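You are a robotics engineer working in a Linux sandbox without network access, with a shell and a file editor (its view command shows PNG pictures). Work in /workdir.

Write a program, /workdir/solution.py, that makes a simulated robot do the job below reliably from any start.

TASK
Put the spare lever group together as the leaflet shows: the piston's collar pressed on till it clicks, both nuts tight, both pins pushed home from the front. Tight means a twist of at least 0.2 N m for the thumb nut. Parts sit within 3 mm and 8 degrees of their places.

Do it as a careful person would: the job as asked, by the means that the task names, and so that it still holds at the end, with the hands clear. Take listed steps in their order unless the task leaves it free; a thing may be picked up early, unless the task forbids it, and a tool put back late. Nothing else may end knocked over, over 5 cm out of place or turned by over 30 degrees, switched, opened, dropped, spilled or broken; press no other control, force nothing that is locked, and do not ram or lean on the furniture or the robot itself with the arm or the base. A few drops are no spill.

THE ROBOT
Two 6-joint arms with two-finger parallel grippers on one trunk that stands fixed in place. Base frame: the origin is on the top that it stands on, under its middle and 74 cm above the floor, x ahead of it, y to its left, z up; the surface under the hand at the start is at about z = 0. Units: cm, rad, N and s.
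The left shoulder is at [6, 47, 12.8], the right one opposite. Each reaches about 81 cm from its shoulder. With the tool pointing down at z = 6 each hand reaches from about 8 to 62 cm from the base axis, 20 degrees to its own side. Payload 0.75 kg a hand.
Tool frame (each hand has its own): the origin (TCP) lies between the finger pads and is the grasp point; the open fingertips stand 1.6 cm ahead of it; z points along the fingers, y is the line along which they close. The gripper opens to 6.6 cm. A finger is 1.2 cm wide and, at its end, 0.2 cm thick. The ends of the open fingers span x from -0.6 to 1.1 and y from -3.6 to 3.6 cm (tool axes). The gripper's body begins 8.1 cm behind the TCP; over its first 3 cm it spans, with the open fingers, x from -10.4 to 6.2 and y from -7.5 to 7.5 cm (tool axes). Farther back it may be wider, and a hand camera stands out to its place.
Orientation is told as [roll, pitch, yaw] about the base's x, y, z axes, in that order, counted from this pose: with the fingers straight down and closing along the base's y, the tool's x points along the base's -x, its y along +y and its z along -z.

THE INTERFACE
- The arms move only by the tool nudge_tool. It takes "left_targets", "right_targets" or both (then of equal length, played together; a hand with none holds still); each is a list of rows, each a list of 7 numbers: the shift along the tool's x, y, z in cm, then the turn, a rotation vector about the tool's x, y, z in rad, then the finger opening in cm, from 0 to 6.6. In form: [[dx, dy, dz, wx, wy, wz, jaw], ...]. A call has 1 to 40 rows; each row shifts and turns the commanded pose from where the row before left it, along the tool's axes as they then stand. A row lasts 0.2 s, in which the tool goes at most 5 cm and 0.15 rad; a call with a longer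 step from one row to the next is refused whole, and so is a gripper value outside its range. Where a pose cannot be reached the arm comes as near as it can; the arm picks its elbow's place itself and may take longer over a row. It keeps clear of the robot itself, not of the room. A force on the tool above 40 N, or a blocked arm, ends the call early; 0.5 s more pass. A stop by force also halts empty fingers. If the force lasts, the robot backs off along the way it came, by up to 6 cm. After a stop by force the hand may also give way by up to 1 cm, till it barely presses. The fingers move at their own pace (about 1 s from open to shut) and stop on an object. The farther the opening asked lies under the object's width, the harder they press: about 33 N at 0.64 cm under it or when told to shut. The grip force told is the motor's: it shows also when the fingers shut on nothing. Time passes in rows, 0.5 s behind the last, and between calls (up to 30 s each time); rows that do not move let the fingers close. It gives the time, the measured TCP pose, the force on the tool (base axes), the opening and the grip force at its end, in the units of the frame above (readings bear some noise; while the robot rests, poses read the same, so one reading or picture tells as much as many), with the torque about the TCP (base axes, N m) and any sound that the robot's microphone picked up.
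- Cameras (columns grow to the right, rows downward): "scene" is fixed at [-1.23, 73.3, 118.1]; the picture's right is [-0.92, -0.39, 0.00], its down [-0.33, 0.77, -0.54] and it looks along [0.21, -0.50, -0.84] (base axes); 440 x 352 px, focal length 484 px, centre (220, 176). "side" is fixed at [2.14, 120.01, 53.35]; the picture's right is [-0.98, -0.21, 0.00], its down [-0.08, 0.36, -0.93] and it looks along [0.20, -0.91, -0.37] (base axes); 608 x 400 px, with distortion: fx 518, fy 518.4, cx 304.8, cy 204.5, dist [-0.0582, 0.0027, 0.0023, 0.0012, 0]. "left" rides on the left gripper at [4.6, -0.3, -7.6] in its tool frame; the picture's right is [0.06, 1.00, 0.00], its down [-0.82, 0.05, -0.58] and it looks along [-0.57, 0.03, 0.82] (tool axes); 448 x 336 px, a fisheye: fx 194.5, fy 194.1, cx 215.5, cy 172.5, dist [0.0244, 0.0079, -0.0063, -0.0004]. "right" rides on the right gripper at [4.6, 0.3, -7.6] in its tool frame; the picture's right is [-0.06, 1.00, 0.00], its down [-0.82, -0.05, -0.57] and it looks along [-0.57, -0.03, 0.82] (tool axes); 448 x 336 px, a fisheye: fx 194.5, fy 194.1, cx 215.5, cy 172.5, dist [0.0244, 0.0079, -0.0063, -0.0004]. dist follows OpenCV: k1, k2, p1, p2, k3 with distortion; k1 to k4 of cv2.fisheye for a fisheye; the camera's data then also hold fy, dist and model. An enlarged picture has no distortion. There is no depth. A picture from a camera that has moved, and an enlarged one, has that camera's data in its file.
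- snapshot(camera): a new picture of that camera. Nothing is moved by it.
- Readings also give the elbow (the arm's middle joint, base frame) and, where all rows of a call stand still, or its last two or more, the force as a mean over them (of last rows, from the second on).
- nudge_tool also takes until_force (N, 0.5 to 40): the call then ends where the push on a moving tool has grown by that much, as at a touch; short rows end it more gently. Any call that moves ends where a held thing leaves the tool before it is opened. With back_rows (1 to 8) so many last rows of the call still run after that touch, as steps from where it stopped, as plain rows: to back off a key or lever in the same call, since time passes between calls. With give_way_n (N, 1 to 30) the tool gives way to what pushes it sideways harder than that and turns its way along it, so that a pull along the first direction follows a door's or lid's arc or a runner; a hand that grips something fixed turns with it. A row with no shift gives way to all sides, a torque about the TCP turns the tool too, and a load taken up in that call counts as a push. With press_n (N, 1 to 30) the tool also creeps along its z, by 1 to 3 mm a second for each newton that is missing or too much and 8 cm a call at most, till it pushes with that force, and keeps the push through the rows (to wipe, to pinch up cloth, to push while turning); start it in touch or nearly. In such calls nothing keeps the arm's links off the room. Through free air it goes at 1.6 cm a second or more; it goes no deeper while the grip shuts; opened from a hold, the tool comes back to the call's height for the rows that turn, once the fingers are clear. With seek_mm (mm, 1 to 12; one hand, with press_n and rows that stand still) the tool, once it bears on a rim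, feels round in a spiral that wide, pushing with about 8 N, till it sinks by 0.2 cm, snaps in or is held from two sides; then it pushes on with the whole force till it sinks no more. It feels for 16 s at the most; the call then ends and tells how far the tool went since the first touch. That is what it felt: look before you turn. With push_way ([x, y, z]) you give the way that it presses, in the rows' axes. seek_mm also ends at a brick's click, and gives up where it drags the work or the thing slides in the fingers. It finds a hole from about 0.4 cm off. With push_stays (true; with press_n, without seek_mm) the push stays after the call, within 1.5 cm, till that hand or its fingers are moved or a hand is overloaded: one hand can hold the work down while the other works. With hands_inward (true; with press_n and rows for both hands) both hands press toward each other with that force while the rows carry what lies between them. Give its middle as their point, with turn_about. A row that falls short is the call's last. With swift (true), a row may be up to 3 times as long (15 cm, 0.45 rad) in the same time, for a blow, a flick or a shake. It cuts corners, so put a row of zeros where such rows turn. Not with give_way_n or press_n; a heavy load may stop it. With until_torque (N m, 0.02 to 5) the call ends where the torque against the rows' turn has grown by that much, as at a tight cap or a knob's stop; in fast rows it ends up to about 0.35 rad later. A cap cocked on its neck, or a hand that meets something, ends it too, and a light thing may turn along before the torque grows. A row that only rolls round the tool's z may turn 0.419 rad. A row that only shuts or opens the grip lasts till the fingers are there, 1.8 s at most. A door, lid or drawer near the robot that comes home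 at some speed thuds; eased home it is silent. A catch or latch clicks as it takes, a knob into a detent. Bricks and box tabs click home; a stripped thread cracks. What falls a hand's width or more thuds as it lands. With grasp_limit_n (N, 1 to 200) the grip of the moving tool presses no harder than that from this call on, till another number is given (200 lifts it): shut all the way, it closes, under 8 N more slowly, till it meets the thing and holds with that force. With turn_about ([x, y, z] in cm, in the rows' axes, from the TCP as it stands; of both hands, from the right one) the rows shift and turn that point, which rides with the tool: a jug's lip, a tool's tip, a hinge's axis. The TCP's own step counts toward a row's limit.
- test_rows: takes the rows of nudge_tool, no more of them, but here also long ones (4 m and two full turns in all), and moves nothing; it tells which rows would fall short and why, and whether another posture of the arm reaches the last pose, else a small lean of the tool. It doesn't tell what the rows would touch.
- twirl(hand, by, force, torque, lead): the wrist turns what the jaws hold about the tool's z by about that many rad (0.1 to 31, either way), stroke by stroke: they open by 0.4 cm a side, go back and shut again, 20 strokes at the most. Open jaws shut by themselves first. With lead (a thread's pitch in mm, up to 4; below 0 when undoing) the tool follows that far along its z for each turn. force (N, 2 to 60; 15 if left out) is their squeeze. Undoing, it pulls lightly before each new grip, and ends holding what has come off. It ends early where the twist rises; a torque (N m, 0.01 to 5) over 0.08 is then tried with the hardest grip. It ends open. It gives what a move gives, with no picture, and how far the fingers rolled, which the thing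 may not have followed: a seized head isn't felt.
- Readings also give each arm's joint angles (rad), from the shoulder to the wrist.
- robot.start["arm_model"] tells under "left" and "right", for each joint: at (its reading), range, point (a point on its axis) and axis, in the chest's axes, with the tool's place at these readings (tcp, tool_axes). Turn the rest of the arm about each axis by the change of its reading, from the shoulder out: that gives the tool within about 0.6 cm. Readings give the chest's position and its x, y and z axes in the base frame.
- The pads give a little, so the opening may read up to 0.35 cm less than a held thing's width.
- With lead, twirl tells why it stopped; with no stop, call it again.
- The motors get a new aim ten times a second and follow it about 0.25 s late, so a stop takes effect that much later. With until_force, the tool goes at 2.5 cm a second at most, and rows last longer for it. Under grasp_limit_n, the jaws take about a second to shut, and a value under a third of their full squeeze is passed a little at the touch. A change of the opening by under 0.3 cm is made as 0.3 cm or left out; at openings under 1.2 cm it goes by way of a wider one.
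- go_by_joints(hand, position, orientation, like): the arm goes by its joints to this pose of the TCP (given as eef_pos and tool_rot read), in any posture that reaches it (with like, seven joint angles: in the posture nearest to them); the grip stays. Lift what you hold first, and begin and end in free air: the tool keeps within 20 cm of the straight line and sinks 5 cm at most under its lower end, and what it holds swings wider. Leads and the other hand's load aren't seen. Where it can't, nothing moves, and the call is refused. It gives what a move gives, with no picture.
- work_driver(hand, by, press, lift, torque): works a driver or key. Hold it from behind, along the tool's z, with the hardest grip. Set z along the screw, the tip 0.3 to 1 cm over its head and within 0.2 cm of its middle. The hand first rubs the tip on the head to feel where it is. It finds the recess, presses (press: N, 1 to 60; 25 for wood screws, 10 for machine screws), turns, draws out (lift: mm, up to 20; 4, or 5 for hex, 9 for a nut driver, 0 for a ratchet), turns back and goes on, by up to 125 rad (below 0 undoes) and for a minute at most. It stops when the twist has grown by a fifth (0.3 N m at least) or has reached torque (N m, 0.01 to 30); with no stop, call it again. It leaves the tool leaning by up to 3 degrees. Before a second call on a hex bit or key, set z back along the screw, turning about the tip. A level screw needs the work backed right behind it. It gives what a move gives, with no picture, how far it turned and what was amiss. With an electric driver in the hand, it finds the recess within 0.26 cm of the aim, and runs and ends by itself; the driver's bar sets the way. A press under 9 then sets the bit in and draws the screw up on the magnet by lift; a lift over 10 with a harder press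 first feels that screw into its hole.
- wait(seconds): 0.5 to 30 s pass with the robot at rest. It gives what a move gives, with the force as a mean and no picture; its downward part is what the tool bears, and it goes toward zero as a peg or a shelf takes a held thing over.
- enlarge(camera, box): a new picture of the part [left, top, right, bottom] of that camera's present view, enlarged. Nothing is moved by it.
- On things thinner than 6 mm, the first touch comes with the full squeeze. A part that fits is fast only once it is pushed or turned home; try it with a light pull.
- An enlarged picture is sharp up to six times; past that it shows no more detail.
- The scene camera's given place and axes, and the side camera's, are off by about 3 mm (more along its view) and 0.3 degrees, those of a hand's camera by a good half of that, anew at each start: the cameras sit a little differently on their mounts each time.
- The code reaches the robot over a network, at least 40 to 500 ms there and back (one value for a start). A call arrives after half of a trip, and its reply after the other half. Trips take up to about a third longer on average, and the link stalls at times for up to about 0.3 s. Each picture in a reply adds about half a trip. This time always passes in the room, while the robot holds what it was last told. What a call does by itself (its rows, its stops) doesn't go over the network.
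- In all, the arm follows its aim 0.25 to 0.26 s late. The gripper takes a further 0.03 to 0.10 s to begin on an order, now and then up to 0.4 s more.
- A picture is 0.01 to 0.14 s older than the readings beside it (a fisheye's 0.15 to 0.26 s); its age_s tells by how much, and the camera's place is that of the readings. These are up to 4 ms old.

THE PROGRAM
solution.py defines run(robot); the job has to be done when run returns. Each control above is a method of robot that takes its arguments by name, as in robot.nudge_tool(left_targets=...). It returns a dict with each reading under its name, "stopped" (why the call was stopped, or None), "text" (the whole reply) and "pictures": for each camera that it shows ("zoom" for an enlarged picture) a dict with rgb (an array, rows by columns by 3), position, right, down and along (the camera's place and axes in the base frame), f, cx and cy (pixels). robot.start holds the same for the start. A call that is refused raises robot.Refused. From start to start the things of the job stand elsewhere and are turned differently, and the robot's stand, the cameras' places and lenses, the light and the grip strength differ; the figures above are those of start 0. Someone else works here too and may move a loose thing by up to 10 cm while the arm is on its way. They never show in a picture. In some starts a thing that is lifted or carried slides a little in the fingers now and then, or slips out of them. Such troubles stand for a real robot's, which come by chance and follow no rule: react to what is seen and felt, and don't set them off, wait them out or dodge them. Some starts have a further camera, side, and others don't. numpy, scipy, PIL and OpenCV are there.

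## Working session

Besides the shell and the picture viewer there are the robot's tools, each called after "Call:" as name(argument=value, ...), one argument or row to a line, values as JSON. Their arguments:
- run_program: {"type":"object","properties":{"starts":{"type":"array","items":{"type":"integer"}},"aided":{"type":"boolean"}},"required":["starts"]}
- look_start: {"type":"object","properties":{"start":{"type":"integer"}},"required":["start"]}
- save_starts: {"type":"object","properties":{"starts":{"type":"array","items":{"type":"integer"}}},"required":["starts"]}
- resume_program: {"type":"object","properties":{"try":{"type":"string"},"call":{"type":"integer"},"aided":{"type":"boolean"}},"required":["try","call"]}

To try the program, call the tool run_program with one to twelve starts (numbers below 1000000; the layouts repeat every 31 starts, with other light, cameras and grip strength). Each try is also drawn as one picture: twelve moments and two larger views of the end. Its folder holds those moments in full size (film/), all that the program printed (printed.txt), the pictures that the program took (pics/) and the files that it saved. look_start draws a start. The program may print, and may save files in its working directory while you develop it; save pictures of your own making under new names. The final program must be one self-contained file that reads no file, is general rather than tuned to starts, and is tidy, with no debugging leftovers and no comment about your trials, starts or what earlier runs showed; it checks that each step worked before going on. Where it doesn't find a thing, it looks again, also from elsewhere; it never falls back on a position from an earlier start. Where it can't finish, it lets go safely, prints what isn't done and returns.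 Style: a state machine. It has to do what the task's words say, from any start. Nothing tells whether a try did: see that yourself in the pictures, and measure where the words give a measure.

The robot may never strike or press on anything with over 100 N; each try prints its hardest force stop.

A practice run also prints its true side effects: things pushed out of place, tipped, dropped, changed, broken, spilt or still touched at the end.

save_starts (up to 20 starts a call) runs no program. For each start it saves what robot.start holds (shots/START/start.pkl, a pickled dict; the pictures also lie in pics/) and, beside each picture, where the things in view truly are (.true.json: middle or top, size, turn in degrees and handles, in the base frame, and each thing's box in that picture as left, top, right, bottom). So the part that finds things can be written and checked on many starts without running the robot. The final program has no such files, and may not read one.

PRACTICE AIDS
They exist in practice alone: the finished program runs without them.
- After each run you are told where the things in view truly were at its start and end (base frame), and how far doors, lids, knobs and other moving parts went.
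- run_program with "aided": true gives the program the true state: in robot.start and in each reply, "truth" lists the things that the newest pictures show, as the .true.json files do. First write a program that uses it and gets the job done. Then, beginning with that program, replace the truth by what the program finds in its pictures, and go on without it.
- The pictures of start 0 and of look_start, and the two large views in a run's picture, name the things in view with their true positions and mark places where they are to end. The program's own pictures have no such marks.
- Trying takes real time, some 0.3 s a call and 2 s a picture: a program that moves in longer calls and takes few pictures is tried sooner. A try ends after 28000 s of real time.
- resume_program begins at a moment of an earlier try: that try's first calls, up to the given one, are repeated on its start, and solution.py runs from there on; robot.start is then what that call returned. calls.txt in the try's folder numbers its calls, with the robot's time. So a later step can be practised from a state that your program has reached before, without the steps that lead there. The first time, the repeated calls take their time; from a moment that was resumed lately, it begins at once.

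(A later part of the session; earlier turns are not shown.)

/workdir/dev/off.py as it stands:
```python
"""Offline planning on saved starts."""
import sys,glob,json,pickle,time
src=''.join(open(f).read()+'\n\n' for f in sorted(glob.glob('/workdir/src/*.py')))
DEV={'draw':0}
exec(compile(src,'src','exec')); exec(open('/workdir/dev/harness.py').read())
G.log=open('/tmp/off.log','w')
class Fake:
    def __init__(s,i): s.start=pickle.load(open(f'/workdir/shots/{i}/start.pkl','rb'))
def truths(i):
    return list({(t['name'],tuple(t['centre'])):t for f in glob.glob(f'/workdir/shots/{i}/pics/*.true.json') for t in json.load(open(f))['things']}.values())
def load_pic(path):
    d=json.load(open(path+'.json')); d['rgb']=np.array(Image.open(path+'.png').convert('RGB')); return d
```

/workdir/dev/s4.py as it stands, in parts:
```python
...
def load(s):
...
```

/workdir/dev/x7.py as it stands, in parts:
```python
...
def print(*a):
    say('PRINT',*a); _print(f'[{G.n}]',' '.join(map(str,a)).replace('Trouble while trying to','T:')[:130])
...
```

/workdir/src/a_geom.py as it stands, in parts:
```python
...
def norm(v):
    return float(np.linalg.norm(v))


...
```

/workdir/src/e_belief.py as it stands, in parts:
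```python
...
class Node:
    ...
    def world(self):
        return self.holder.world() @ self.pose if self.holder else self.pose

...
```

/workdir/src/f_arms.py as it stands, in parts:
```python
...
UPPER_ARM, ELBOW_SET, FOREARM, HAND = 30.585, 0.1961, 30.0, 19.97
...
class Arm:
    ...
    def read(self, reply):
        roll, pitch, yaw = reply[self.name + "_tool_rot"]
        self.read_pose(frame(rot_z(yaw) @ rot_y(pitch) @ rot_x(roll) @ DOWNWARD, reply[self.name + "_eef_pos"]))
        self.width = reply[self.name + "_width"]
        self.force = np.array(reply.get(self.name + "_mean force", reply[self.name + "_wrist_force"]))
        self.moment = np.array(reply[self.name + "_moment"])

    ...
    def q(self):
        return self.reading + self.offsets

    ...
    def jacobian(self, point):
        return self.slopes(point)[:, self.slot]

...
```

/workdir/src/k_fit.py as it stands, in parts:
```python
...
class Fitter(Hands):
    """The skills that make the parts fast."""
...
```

View /tmp/m.png

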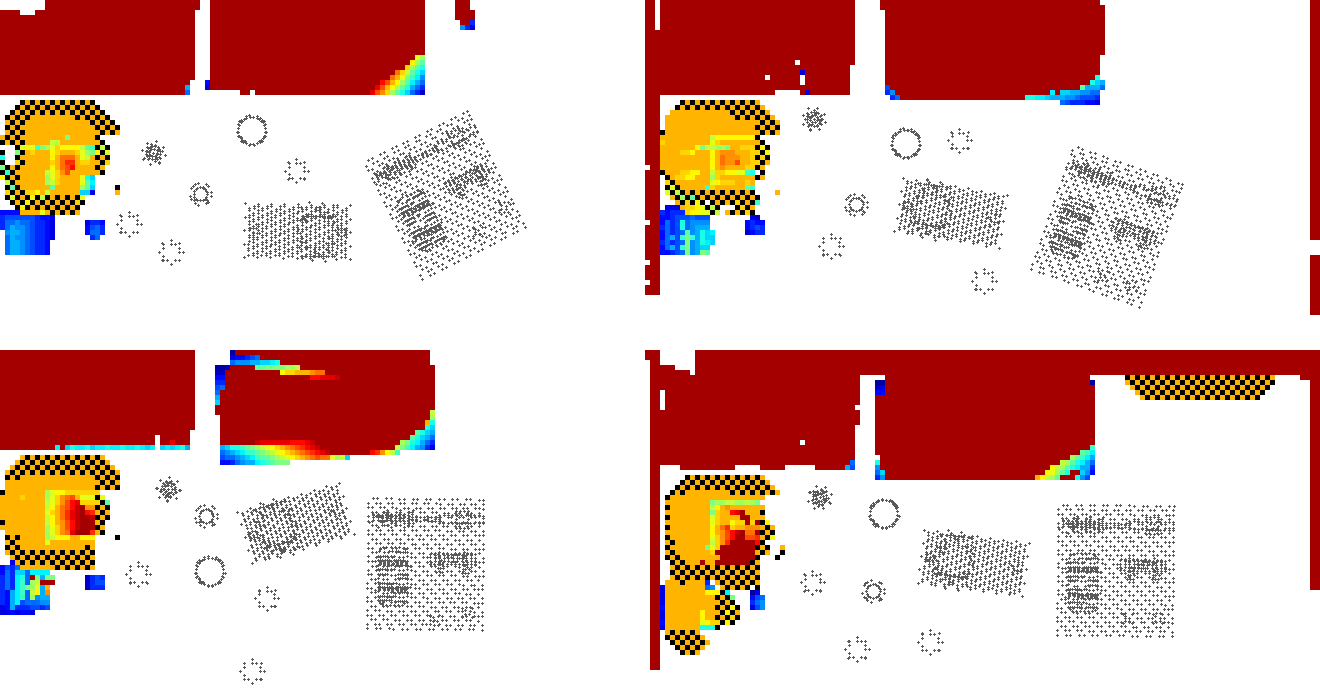

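```bash
cd /workdir; awk '/STATE fetch \| put the cover/{f=1} f' runs/043_start26/log.txt | cut -c1-230 | grep -v '^ *\(File\|try\|~\|\^\)' | head -130
```

```text
 420  605.3  STATE fetch | put the cover on | real 400 cpu 44
 420  605.3  take(cover,_)
 421  607.2   . nudge r 1  pos [ 26.78 -46.24  29.98] F [ 0.3  0.  -0.3] M [-0.02  0.02  0.01] w 6.58 0.0  
 421  607.2   approach(right,_)
 421  607.2    park(left)
 421  607.2     travel(left,_)
 422  613.8      . nudge l 28  pos [25.01 48.49 29.87] F [ 6.3 -1.   5.9] M [-0.02  0.18 -0.02] w 3.41 0.0  
 423  615.0      . nudge l 2  pos [25.54 48.42 29.73] F [-4.5  0.6 -5.7] M [-0.08 -0.14 -0.02] w 3.41 0.1  
 423  615.0    travel(right,_,_)
 424  619.5     . nudge r 18  pos [ 24.16 -18.64  18.39] F [-0.9  0.8  3.3] M [-0.16  0.08 -0.14] w 6.58 0.1  
 424  619.5     check_table(right)
 426  622.3     . nudge r 7  pos [ 24.32 -18.52   8.97] F [-0.8  0.2  4. ] M [-0.17 -0.04 -0.16] w 6.58 0.0  
 426  622.3   sight(right,parts board)
 427  622.3      see parts board OK score 0.73 n 328 chi 4.6 off [0.05 0.15 0.09] [ 0.  -0.6  0.1] sd 0.20 err [-0.1  -0.53  0.01] tilt 0.2/0 yaw -91.1/-90.0 cpu 0.1
 427  622.3   sight(right,cover)
 428  622.3      see cover OK score 0.85 n 473 chi 1.9 off [-0.02  0.06 -0.06] [ 0.1 -0.  -0. ] sd 0.13 err [-0.01 -0.46  0.04] tilt 0.3/0 yaw -91.1/-90.0 cpu 0.2
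 429  625.0   . nudge r 2  pos [ 24.25 -18.58   4.73] F [-0.5  0.   4.4] M [-0.15 -0.09 -0.15] w 6.58 0.1  
 429  625.0     settled across 0.12 along 0.05 turn 0.3 band [0.1  0.73 0.35 0.15 0.17 0.1 ]
 429  625.0   sight(right,cover)
 430  625.0      see cover OK score 0.71 n 513 chi 0.5 off [0.05 0.02 0.01] [-0.1 -0.  -0. ] sd 0.11 err [-0.   -0.41  0.04] tilt 0.2/0 yaw -91.1/-90.0 cpu 0.3
 430  625.0     settled across 0.04 along 0.10 turn 0.3 band [0.1  0.73 0.35 0.15 0.17 0.1 ]
 430  625.0   ease(right,_,0.90)
 431  627.1    . nudge r 2  pos [ 24.27 -18.62   4.17] F [-1.2  1.4  4.6] M [-0.15 -0.09 -0.17] w 6.58 0.0  
 432  628.4    . nudge r 2  pos [ 24.26 -18.63   3.56] F [-0.6  1.1  4.4] M [-0.14 -0.08 -0.16] w 6.58 0.0  
 432  628.4    -> 0.02
 432  628.4     settled across 0.05 along 0.02 turn 0.3 band [0.1  0.73 0.35 0.15 0.17 0.1 ]
 433  629.5   . nudge r 1  pos [ 24.26 -18.69   3.53] F [-0.3 -0.7  0.3] M [0.1  0.12 0.02] w 6.58 0.0  
 434  631.3   . nudge r 1 {'grasp_limit_n': 200} pos [ 24.3  -18.65   3.57] F [-0.3  3.1 -0.6] M [-0.07  0.23 -0.04] w 5.76 32.5  
 435  632.8   . nudge r 3  pos [ 24.22 -18.77   5.42] F [  0.6   0.5 -12.3] M [0.18 0.18 0.2 ] w 5.76 32.7  
 436  632.8     see cover OK score 0.81 n 518 chi 0.4 off [-0.01 -0.06 -0.06] [-0.1  0.1 -0.1] sd 0.14 err [ 0.07 -0.42  0.08] tilt 1.5/1 yaw -91.4/-90.0 cpu 0.3
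 436  632.8  PLAN right cost 3.17 grip 2.50 home
 436  632.8  STATE fit | put the cover on | real 415 cpu 46
 436  632.8  bring(right,_,_)
 436  632.8   approach(right,_)
 436  632.8    park(left)
 436  632.8    travel(right,_,_)
 437  636.3     . nudge r 9  pos [ 24.32 -18.86  19.25] F [  0.3   2.3 -10. ] M [0.19 0.04 0.21] w 5.76 33.0  
 437  636.3     check_table(right)
 439  641.9     . nudge r 21  pos [28.49  8.04 19.65] F [ -2.6 -18.8  -8.7] M [0.2  0.07 0.15] w 5.76 32.5  
 440  641.9     see cover OK score 0.82 n 398 chi 0.0 off [-0.   -0.01  0.01] [ 0.1 -0.  -0. ] sd 0.07 err [ 0.6  -0.64  0.07] tilt 0.8/1 yaw -97.1/-96.0 cpu 0.2
 440  641.9     see group head OK score 0.66 n 263 chi 6.9 off [0.02 0.19 0.2 ] [ 0.1 -1.   0.1] sd 0.22 err [ 0.33 -0.65 -0.01] tilt 0.1/0 yaw -97.9/-97.0 cpu 0.3
 440  641.9     see piston OK score 0.66 n 35 chi 4.2 off [-0.09  0.   -0.  ] [ 0.  -0.   0.1] sd 0.05 err [ 0.29 -0.48  0.01] tilt 0.2/0 yaw -97.8/84.0 cpu 0.0
 441  644.3   . nudge r 2  pos [29.03  7.94 19.04] F [ -3.2 -17.8  -8.1] M [ 0.18 -0.09  0.16] w 5.76 33.0  
 441  644.3     settled across 0.23 along 0.19 turn 0.4 band [0.11 0.91 0.39 0.08 0.22 0.11]
 442  644.3     see cover OK score 0.82 n 387 chi 0.0 off [ 0.  0. -0.] [ 0.  0. -0.] sd 0.07 err [ 0.46 -0.54 -0.13] tilt 0.4/0 yaw -97.8/-97.0 cpu 0.2
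 442  644.3     see group head OK score 0.69 n 226 chi 5.9 off [ 0.04 -0.04  0.02] [ 0.1  0.1 -0.3] sd 0.05 err [ 0.35 -0.64 -0.  ] tilt 0.1/0 yaw -97.9/-97.0 cpu 0.1
 442  644.3     see piston OK score 0.72 n 33 chi 1.8 off [-0.05  0.    0.  ] [ 0.  -0.   0.1] sd 0.05 err [ 0.31 -0.45  0.01] tilt 0.2/0 yaw -97.7/84.0 cpu 0.0
 443  646.5   . nudge r 2  pos [29.08  7.94 17.28] F [ 4.5 22.3 -2. ] M [-0.21  0.1  -0.18] w 5.76 32.8  
 444  647.8   . nudge r 2  pos [29.1   7.91 16.66] F [ 7.1 36.9 -2.2] M [-0.22  0.05 -0.19] w 5.76 33.0  
 445  649.2   . nudge r 2  pos [28.98  7.97 16.54] F [-0.4 -4.3 -4. ] M [ 0.1  -0.03  0.07] w 5.76 33.1 ['stops so far: 1, the hardest at 40 N', 'stopped in row 2 (right hand): the force on the tool passed its limit at 40 N (the r
 445  649.2    File "solution.py", line 1546, in settle
    self.step(arm, goal, point, way, 0.6 * slack, speed, True)
    self.drive(arm, [q], speed, free)
    self.play(arm, arm.rows_through(postures, speed) + [STILL])
    raise Trouble(f"the {arm.name} arm {stopped}")
<run_path>.Trouble: the right arm stopped in row 2 (right hand): the force on the tool passed its limit at 40 N (the readings are from after the stop); the commanded pose is now the measured one

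 445  649.2  PRINT Trouble while trying to put the cover on: the right arm stopped in row 2 (right hand): the force on the tool passed its limit at 40 N (the readings are from after the stop); the commanded pose is now the measure
 445  649.2  STATE recover | put the cover on | real 430 cpu 47
 445  649.2  check_load(left)
 445  649.2  retreat(left)
 446  650.8   . nudge l 3 {'grasp_limit_n': 200} pos [25.69 48.4  29.87] F [0.8 0.6 1.6] M [-0.05  0.15 -0.04] w 4.2 0.2 ['stops so far: 1, the hardest at 40 N'] 
 446  650.8  check_load(right)
 447  652.3   . nudge r 3  pos [29.    7.93 16.46] F [-0.5 -4.4 -3.3] M [ 0.1  -0.02  0.04] w 5.76 32.8 ['stops so far: 1, the hardest at 40 N'] 
 447  652.3  retreat(right)
 447  652.3   withdraw(right,_)
 448  654.5    . nudge r 5  pos [29.02  7.85 14.86] F [ 0.9  1.6 -2.6] M [-0.06  0.01 -0.06] w 5.76 33.0 ['stops so far: 2, the hardest at 40 N', 'stopped in row 5 (right hand): the force on the tool passed its limit at 40 N (the 
 449  656.6   . nudge r 6  pos [28.79  7.25 19.79] F [-1.5 -6.7 -5.6] M [0.2  0.13 0.2 ] w 5.76 33.0 ['stops so far: 2, the hardest at 40 N'] 
 449  656.6  STATE fit | put the cover on | real 439 cpu 47
 449  656.6  bring(right,_,_)
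 449  656.6  Traceback (most recent call last):
    turn = cell.bring(arm, place, step.guides if home else [])
    raise Trouble(f"the {kind.name} cannot be brought to its place in this grip")
<run_path>.Trouble: the cover cannot be brought to its place in this grip

 449  656.6  PRINT Trouble while trying to put the cover on: the cover cannot be brought to its place in this grip
 449  656.6  STATE recover | put the cover on | real 439 cpu 47
 449  656.6  check_load(left)
 449  656.6  retreat(left)
 450  658.2   . nudge l 3 {'grasp_limit_n': 200} pos [25.69 48.4  29.84] F [-0.1  0.2 -0.6] M [ 0.   -0.01 -0.02] w 4.99 0.0 ['stops so far: 2, the hardest at 40 N'] 
 450  658.2  check_load(right)
 451  659.7   . nudge r 3  pos [28.8   7.25 19.79] F [ 0.  -5.5 -4.9] M [0.18 0.12 0.18] w 5.76 33.2 ['stops so far: 2, the hardest at 40 N'] 
 451  659.7  retreat(right)
 451  659.7  bring(right,_)
 451  659.7   approach(right,_)
 451  659.7    park(left)
 451  659.7    travel(right,_,_)
 452  668.8     . nudge r 39  pos [11.67 10.12 30.97] F [ -3.8 -10.7 -18. ] M [-0.28 -0.2   0.04] w 5.76 33.1 ['stops so far: 2, the hardest at 40 N'] 
 452  668.8     check_table(right)
 454  674.3     . nudge r 18  pos [11.5  13.4  28.17] F [-1.3 -3.7 -5.5] M [0.01 0.05 0.02] w 5.76 32.7 ['stops so far: 3, the hardest at 40 N', 'stopped in row 18 (right hand): the arm was blocked; the commanded pose is now the m
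 454  674.3    File "solution.py", line 2455, in g
    self.drive(arm, postures[-1:], 2.5)
    self.play(arm, arm.rows_through(postures, speed) + [STILL])
    raise Trouble(f"the {arm.name} arm {stopped}")
<run_path>.Trouble: the right arm stopped in row 18 (right hand): the arm was blocked; the commanded pose is now the measured one

 454  674.3  PRINT Trouble while trying to put the cover on: the right arm stopped in row 18 (right hand): the arm was blocked; the commanded pose is now the measured one
 454  674.3  STATE recover | put the cover on | real 449 cpu 47
 454  674.3  check_load(left)
 454  674.3  retreat(left)
 455  675.9   . nudge l 3 {'grasp_limit_n': 200} pos [25.68 48.39 29.82] F [1.2 0.6 1.9] M [-0.07  0.08 -0.03] w 5.81 0.0 ['stops so far: 3, the hardest at 40 N'] 
 455  675.9  check_load(right)
 456  677.4   . nudge r 3  pos [11.49 13.42 28.  ] F [-0.8 -3.  -4.9] M [-0.08 -0.01  0.03] w 5.76 33.4 ['stops so far: 3, the hardest at 40 N'] 
 456  677.4  retreat(right)
 456  677.4  STATE finish | put the cover on | real 451 cpu 47
 456  677.4  park(left)
 456  677.4  bring(right,_)
 456  677.4   approach(right,_)
 456  677.4    park(left)
 456  677.4    travel(right,_,_)
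 457  678.9     . nudge r 5  pos [11.41 15.32 23.48] F [ 3.9 11.3  4.3] M [-0.2   0.01  0.19] w 5.76 33.4 ['stops so far: 3, the hardest at 40 N'] 
 457  678.9     check_table(right)
 459  680.7     . nudge r 13  pos [11.6  16.04 20.28] F [ -2.   -7.4 -16.2] M [-0.3  -0.18  0.12] w 5.76 33.1 ['stops so far: 3, the hardest at 40 N'] 
 460  680.7     see cover OK score 0.83 n 515 chi 0.3 off [-0.  0. -0.] [-0.4 -0.   0. ] sd 0.07 err [ 0.69 -0.17  0.27] tilt 4.8/5 yaw 47.3/48.0 cpu 0.1
 460  680.7  PRINT Trouble while trying to put the cover on: row 1 steps farther than a row can; nothing moved
 460  680.7  PRINT Not done: put the cover on; start a thumb nut; run a thumb nut down; start a thumb nut; run a thumb nut down; tighten a thumb nut; tighten a thumb nut; turn the piston rod into line; put the lever on; push a pin
```

View /workdir/runs/043_start26/film.png

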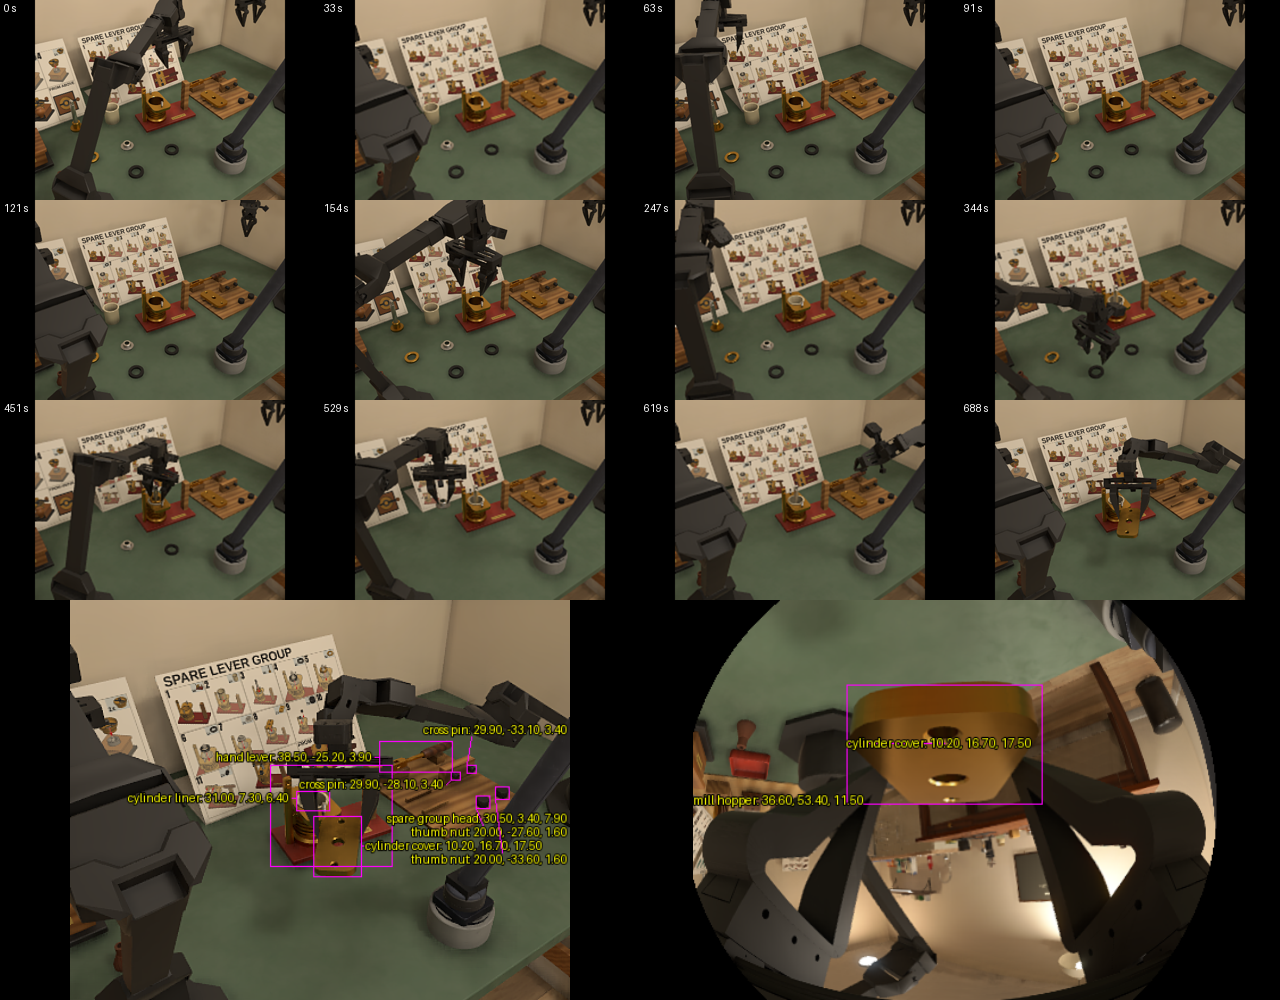

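```bash
cd /workdir; cat > dev/fr4.py <<'E'
exec(open('/workdir/dev/off.py').read())
for d in sys.argv[1:]:
    C=pickle.load(open(f'/workdir/runs/{d}/calls.pkl','rb')); cell=Fitter(Fake(int(d.split('start')[1])%31))
    for arm in cell.arms:
        R=[]
        for n,name,k,r in C:
            if name=='nudge_tool' and arm.name+'_targets' in k:
                arm.read(r); J=arm.jacobian(arm.world()[:3,3]); W=np.r_[np.array(r[arm.name+'_wrist_force'])/100,r[arm.name+'_moment']]
                R.append(np.r_[n,arm.q[2]-ELBOW_SET,norm(r[arm.name+'_wrist_force']),J.T@W,arm.q[4]])
        R=np.array(R); print(d,arm.name,len(R),'tau p15',np.percentile(R[:,3:9],15,axis=0),'p85',np.percentile(R[:,3:9],85,axis=0))
        for row in R[np.argsort(-R[:,2])[:3]]: print('    ',row)
        if d=='043_start26' and arm.name=='right': print(R[R[:,0]>438])
E
python3 dev/fr4.py 043_start0 043_start12 043_start26 043_start4
```

```text
043_start0 left 126 tau p15 [-0.22 -1.01 -2.3  -0.09 -1.66 -0.03] p85 [0.29 1.63 2.01 0.13 1.07 0.03]
     [140.     0.62  18.29   0.05   1.25  -2.63   0.03  -3.43  -0.01   1.79]
     [133.     0.36  17.85   0.05   3.08   3.93  -0.06   2.83   0.05   1.95]
     [145.     0.81  17.22  -0.52   1.3   -2.84  -0.27  -3.35  -0.     1.63]
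043_start0 right 11 tau p15 [-0.33  0.01 -2.1  -0.18 -1.21 -0.03] p85 [0.09 1.02 2.93 0.17 1.9  0.03]
     [73.    0.43 17.34 -0.44  1.87  3.38 -0.26  2.65  0.    2.04]
     [69.    0.62 13.92 -0.22  1.26  2.98 -0.07  2.14  0.03  1.96]
     [67.    1.   11.65 -0.51  0.79  2.89 -0.21  1.67 -0.03  1.84]
043_start12 left 151 tau p15 [-0.28 -1.31 -2.95 -0.13 -2.57 -0.03] p85 [0.28 1.48 1.75 0.12 0.71 0.03]
     [135.     0.39  21.64   0.37   3.97   4.9    0.03   3.28   0.05   1.96]
     [145.     0.62  19.99  -0.03   0.49  -3.4    0.03  -3.79   0.03   1.77]
     [144.     0.61  19.48   0.12   0.66  -3.18   0.08  -3.68   0.01   1.78]
043_start12 right 11 tau p15 [-0.17 -0.05 -2.2  -0.12 -1.27 -0.01] p85 [0.18 1.43 3.4  0.19 2.09 0.03]
     [72.    0.42 18.09 -0.4   2.01  3.51 -0.31  2.74 -0.    2.03]
     [68.    0.64 15.64 -0.17  1.56  3.52 -0.14  2.49  0.    1.95]
     [66.    1.   12.29  0.03  1.3   3.28  0.09  1.69 -0.    1.84]
043_start26 left 252 tau p15 [-0.32 -1.28 -2.56 -0.13 -1.71 -0.03] p85 [0.27 1.31 2.03 0.13 1.24 0.02]
     [415.     1.17  30.01  -0.02 -13.44  -6.99   0.2    1.38  -0.02   1.32]
     [414.     1.17  27.36   0.18 -12.22  -6.22   0.25   1.37  -0.     1.33]
     [413.     1.16  23.85   0.13 -10.77  -5.92   0.26   0.87   0.02   1.33]
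043_start26 right 36 tau p15 [-0.65 -1.09 -1.67 -0.34 -1.46 -0.03] p85 [0.59 3.03 2.41 0.64 1.28 0.03]
     [444.     0.3   37.64   4.44   2.95  -2.72   0.98  -7.11  -0.02   1.64]
     [443.     0.26  22.84   2.49   2.4   -1.17   0.78  -4.16  -0.02   1.66]
     [452.     0.17  21.28   1.6    8.23   6.    -1.49   3.75   0.02   1.68]
[[439.     0.28  20.88  -2.65   3.54   3.98   0.69   3.8    0.03   1.64]
 [441.     0.22  19.82  -2.18   3.37   3.6    0.5    3.57   0.01   1.68]
 [443.     0.26  22.84   2.49   2.4   -1.17   0.78  -4.16  -0.02   1.66]
 [444.     0.3   37.64   4.44   2.95  -2.72   0.98  -7.11  -0.02   1.64]
 [445.     0.29   5.89  -0.7    2.06   1.53   0.39   0.81   0.02   1.65]
 [447.     0.29   5.52  -0.7    1.65   1.33   0.31   0.84   0.04   1.65]
 [448.     0.34   3.18  -0.19   1.6    0.66   0.28  -0.23   0.     1.62]
 [449.     0.08   8.86  -0.51   2.55   1.8    0.69   1.32  -0.02   1.77]
 [451.     0.06   7.37  -1.07   2.27   1.52   0.45   1.01  -0.02   1.78]
 [452.     0.17  21.28   1.6    8.23   6.    -1.49   3.75   0.02   1.68]
 [454.     0.17   6.75   0.6    2.65   1.9   -0.4    1.16   0.01   1.56]
 [456.     0.16   5.8    0.35   2.5    1.76  -0.48   1.04   0.02   1.57]
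 [457.     0.15  12.7   -1.63  -1.16  -1.72  -0.03  -2.26  -0.02   1.52]
 [459.     0.06  17.92   0.97   9.69   6.    -1.95   2.85   0.     1.55]]
043_start4 left 52 tau p15 [-0.3  -1.47 -1.74 -0.21 -0.9  -0.02] p85 [0.12 1.41 1.85 0.09 0.25 0.02]
     [79.    0.65 14.53 -0.06  1.56  3.37 -0.02  2.39 -0.01  1.81]
     [81.    1.   13.79  0.   -0.46 -3.4   0.05 -2.49 -0.01  1.5 ]
     [96.    0.93 12.18 -0.03  0.91  3.15  0.06  2.14 -0.01  1.75]
043_start4 right 11 tau p15 [-0.22 -0.5  -2.45 -0.18 -1.43 -0.05] p85 [0.15 0.3  1.07 0.15 0.82 0.04]
     [63.    1.   12.5  -0.    1.02  3.19  0.04  1.75 -0.01  1.84]
     [70.    1.4   9.65 -0.1   0.2  -2.35 -0.11 -1.34  0.03  1.79]
     [ 8.    1.6   8.9   0.2   0.06 -2.53  0.18 -1.73  0.05  1.84]
```

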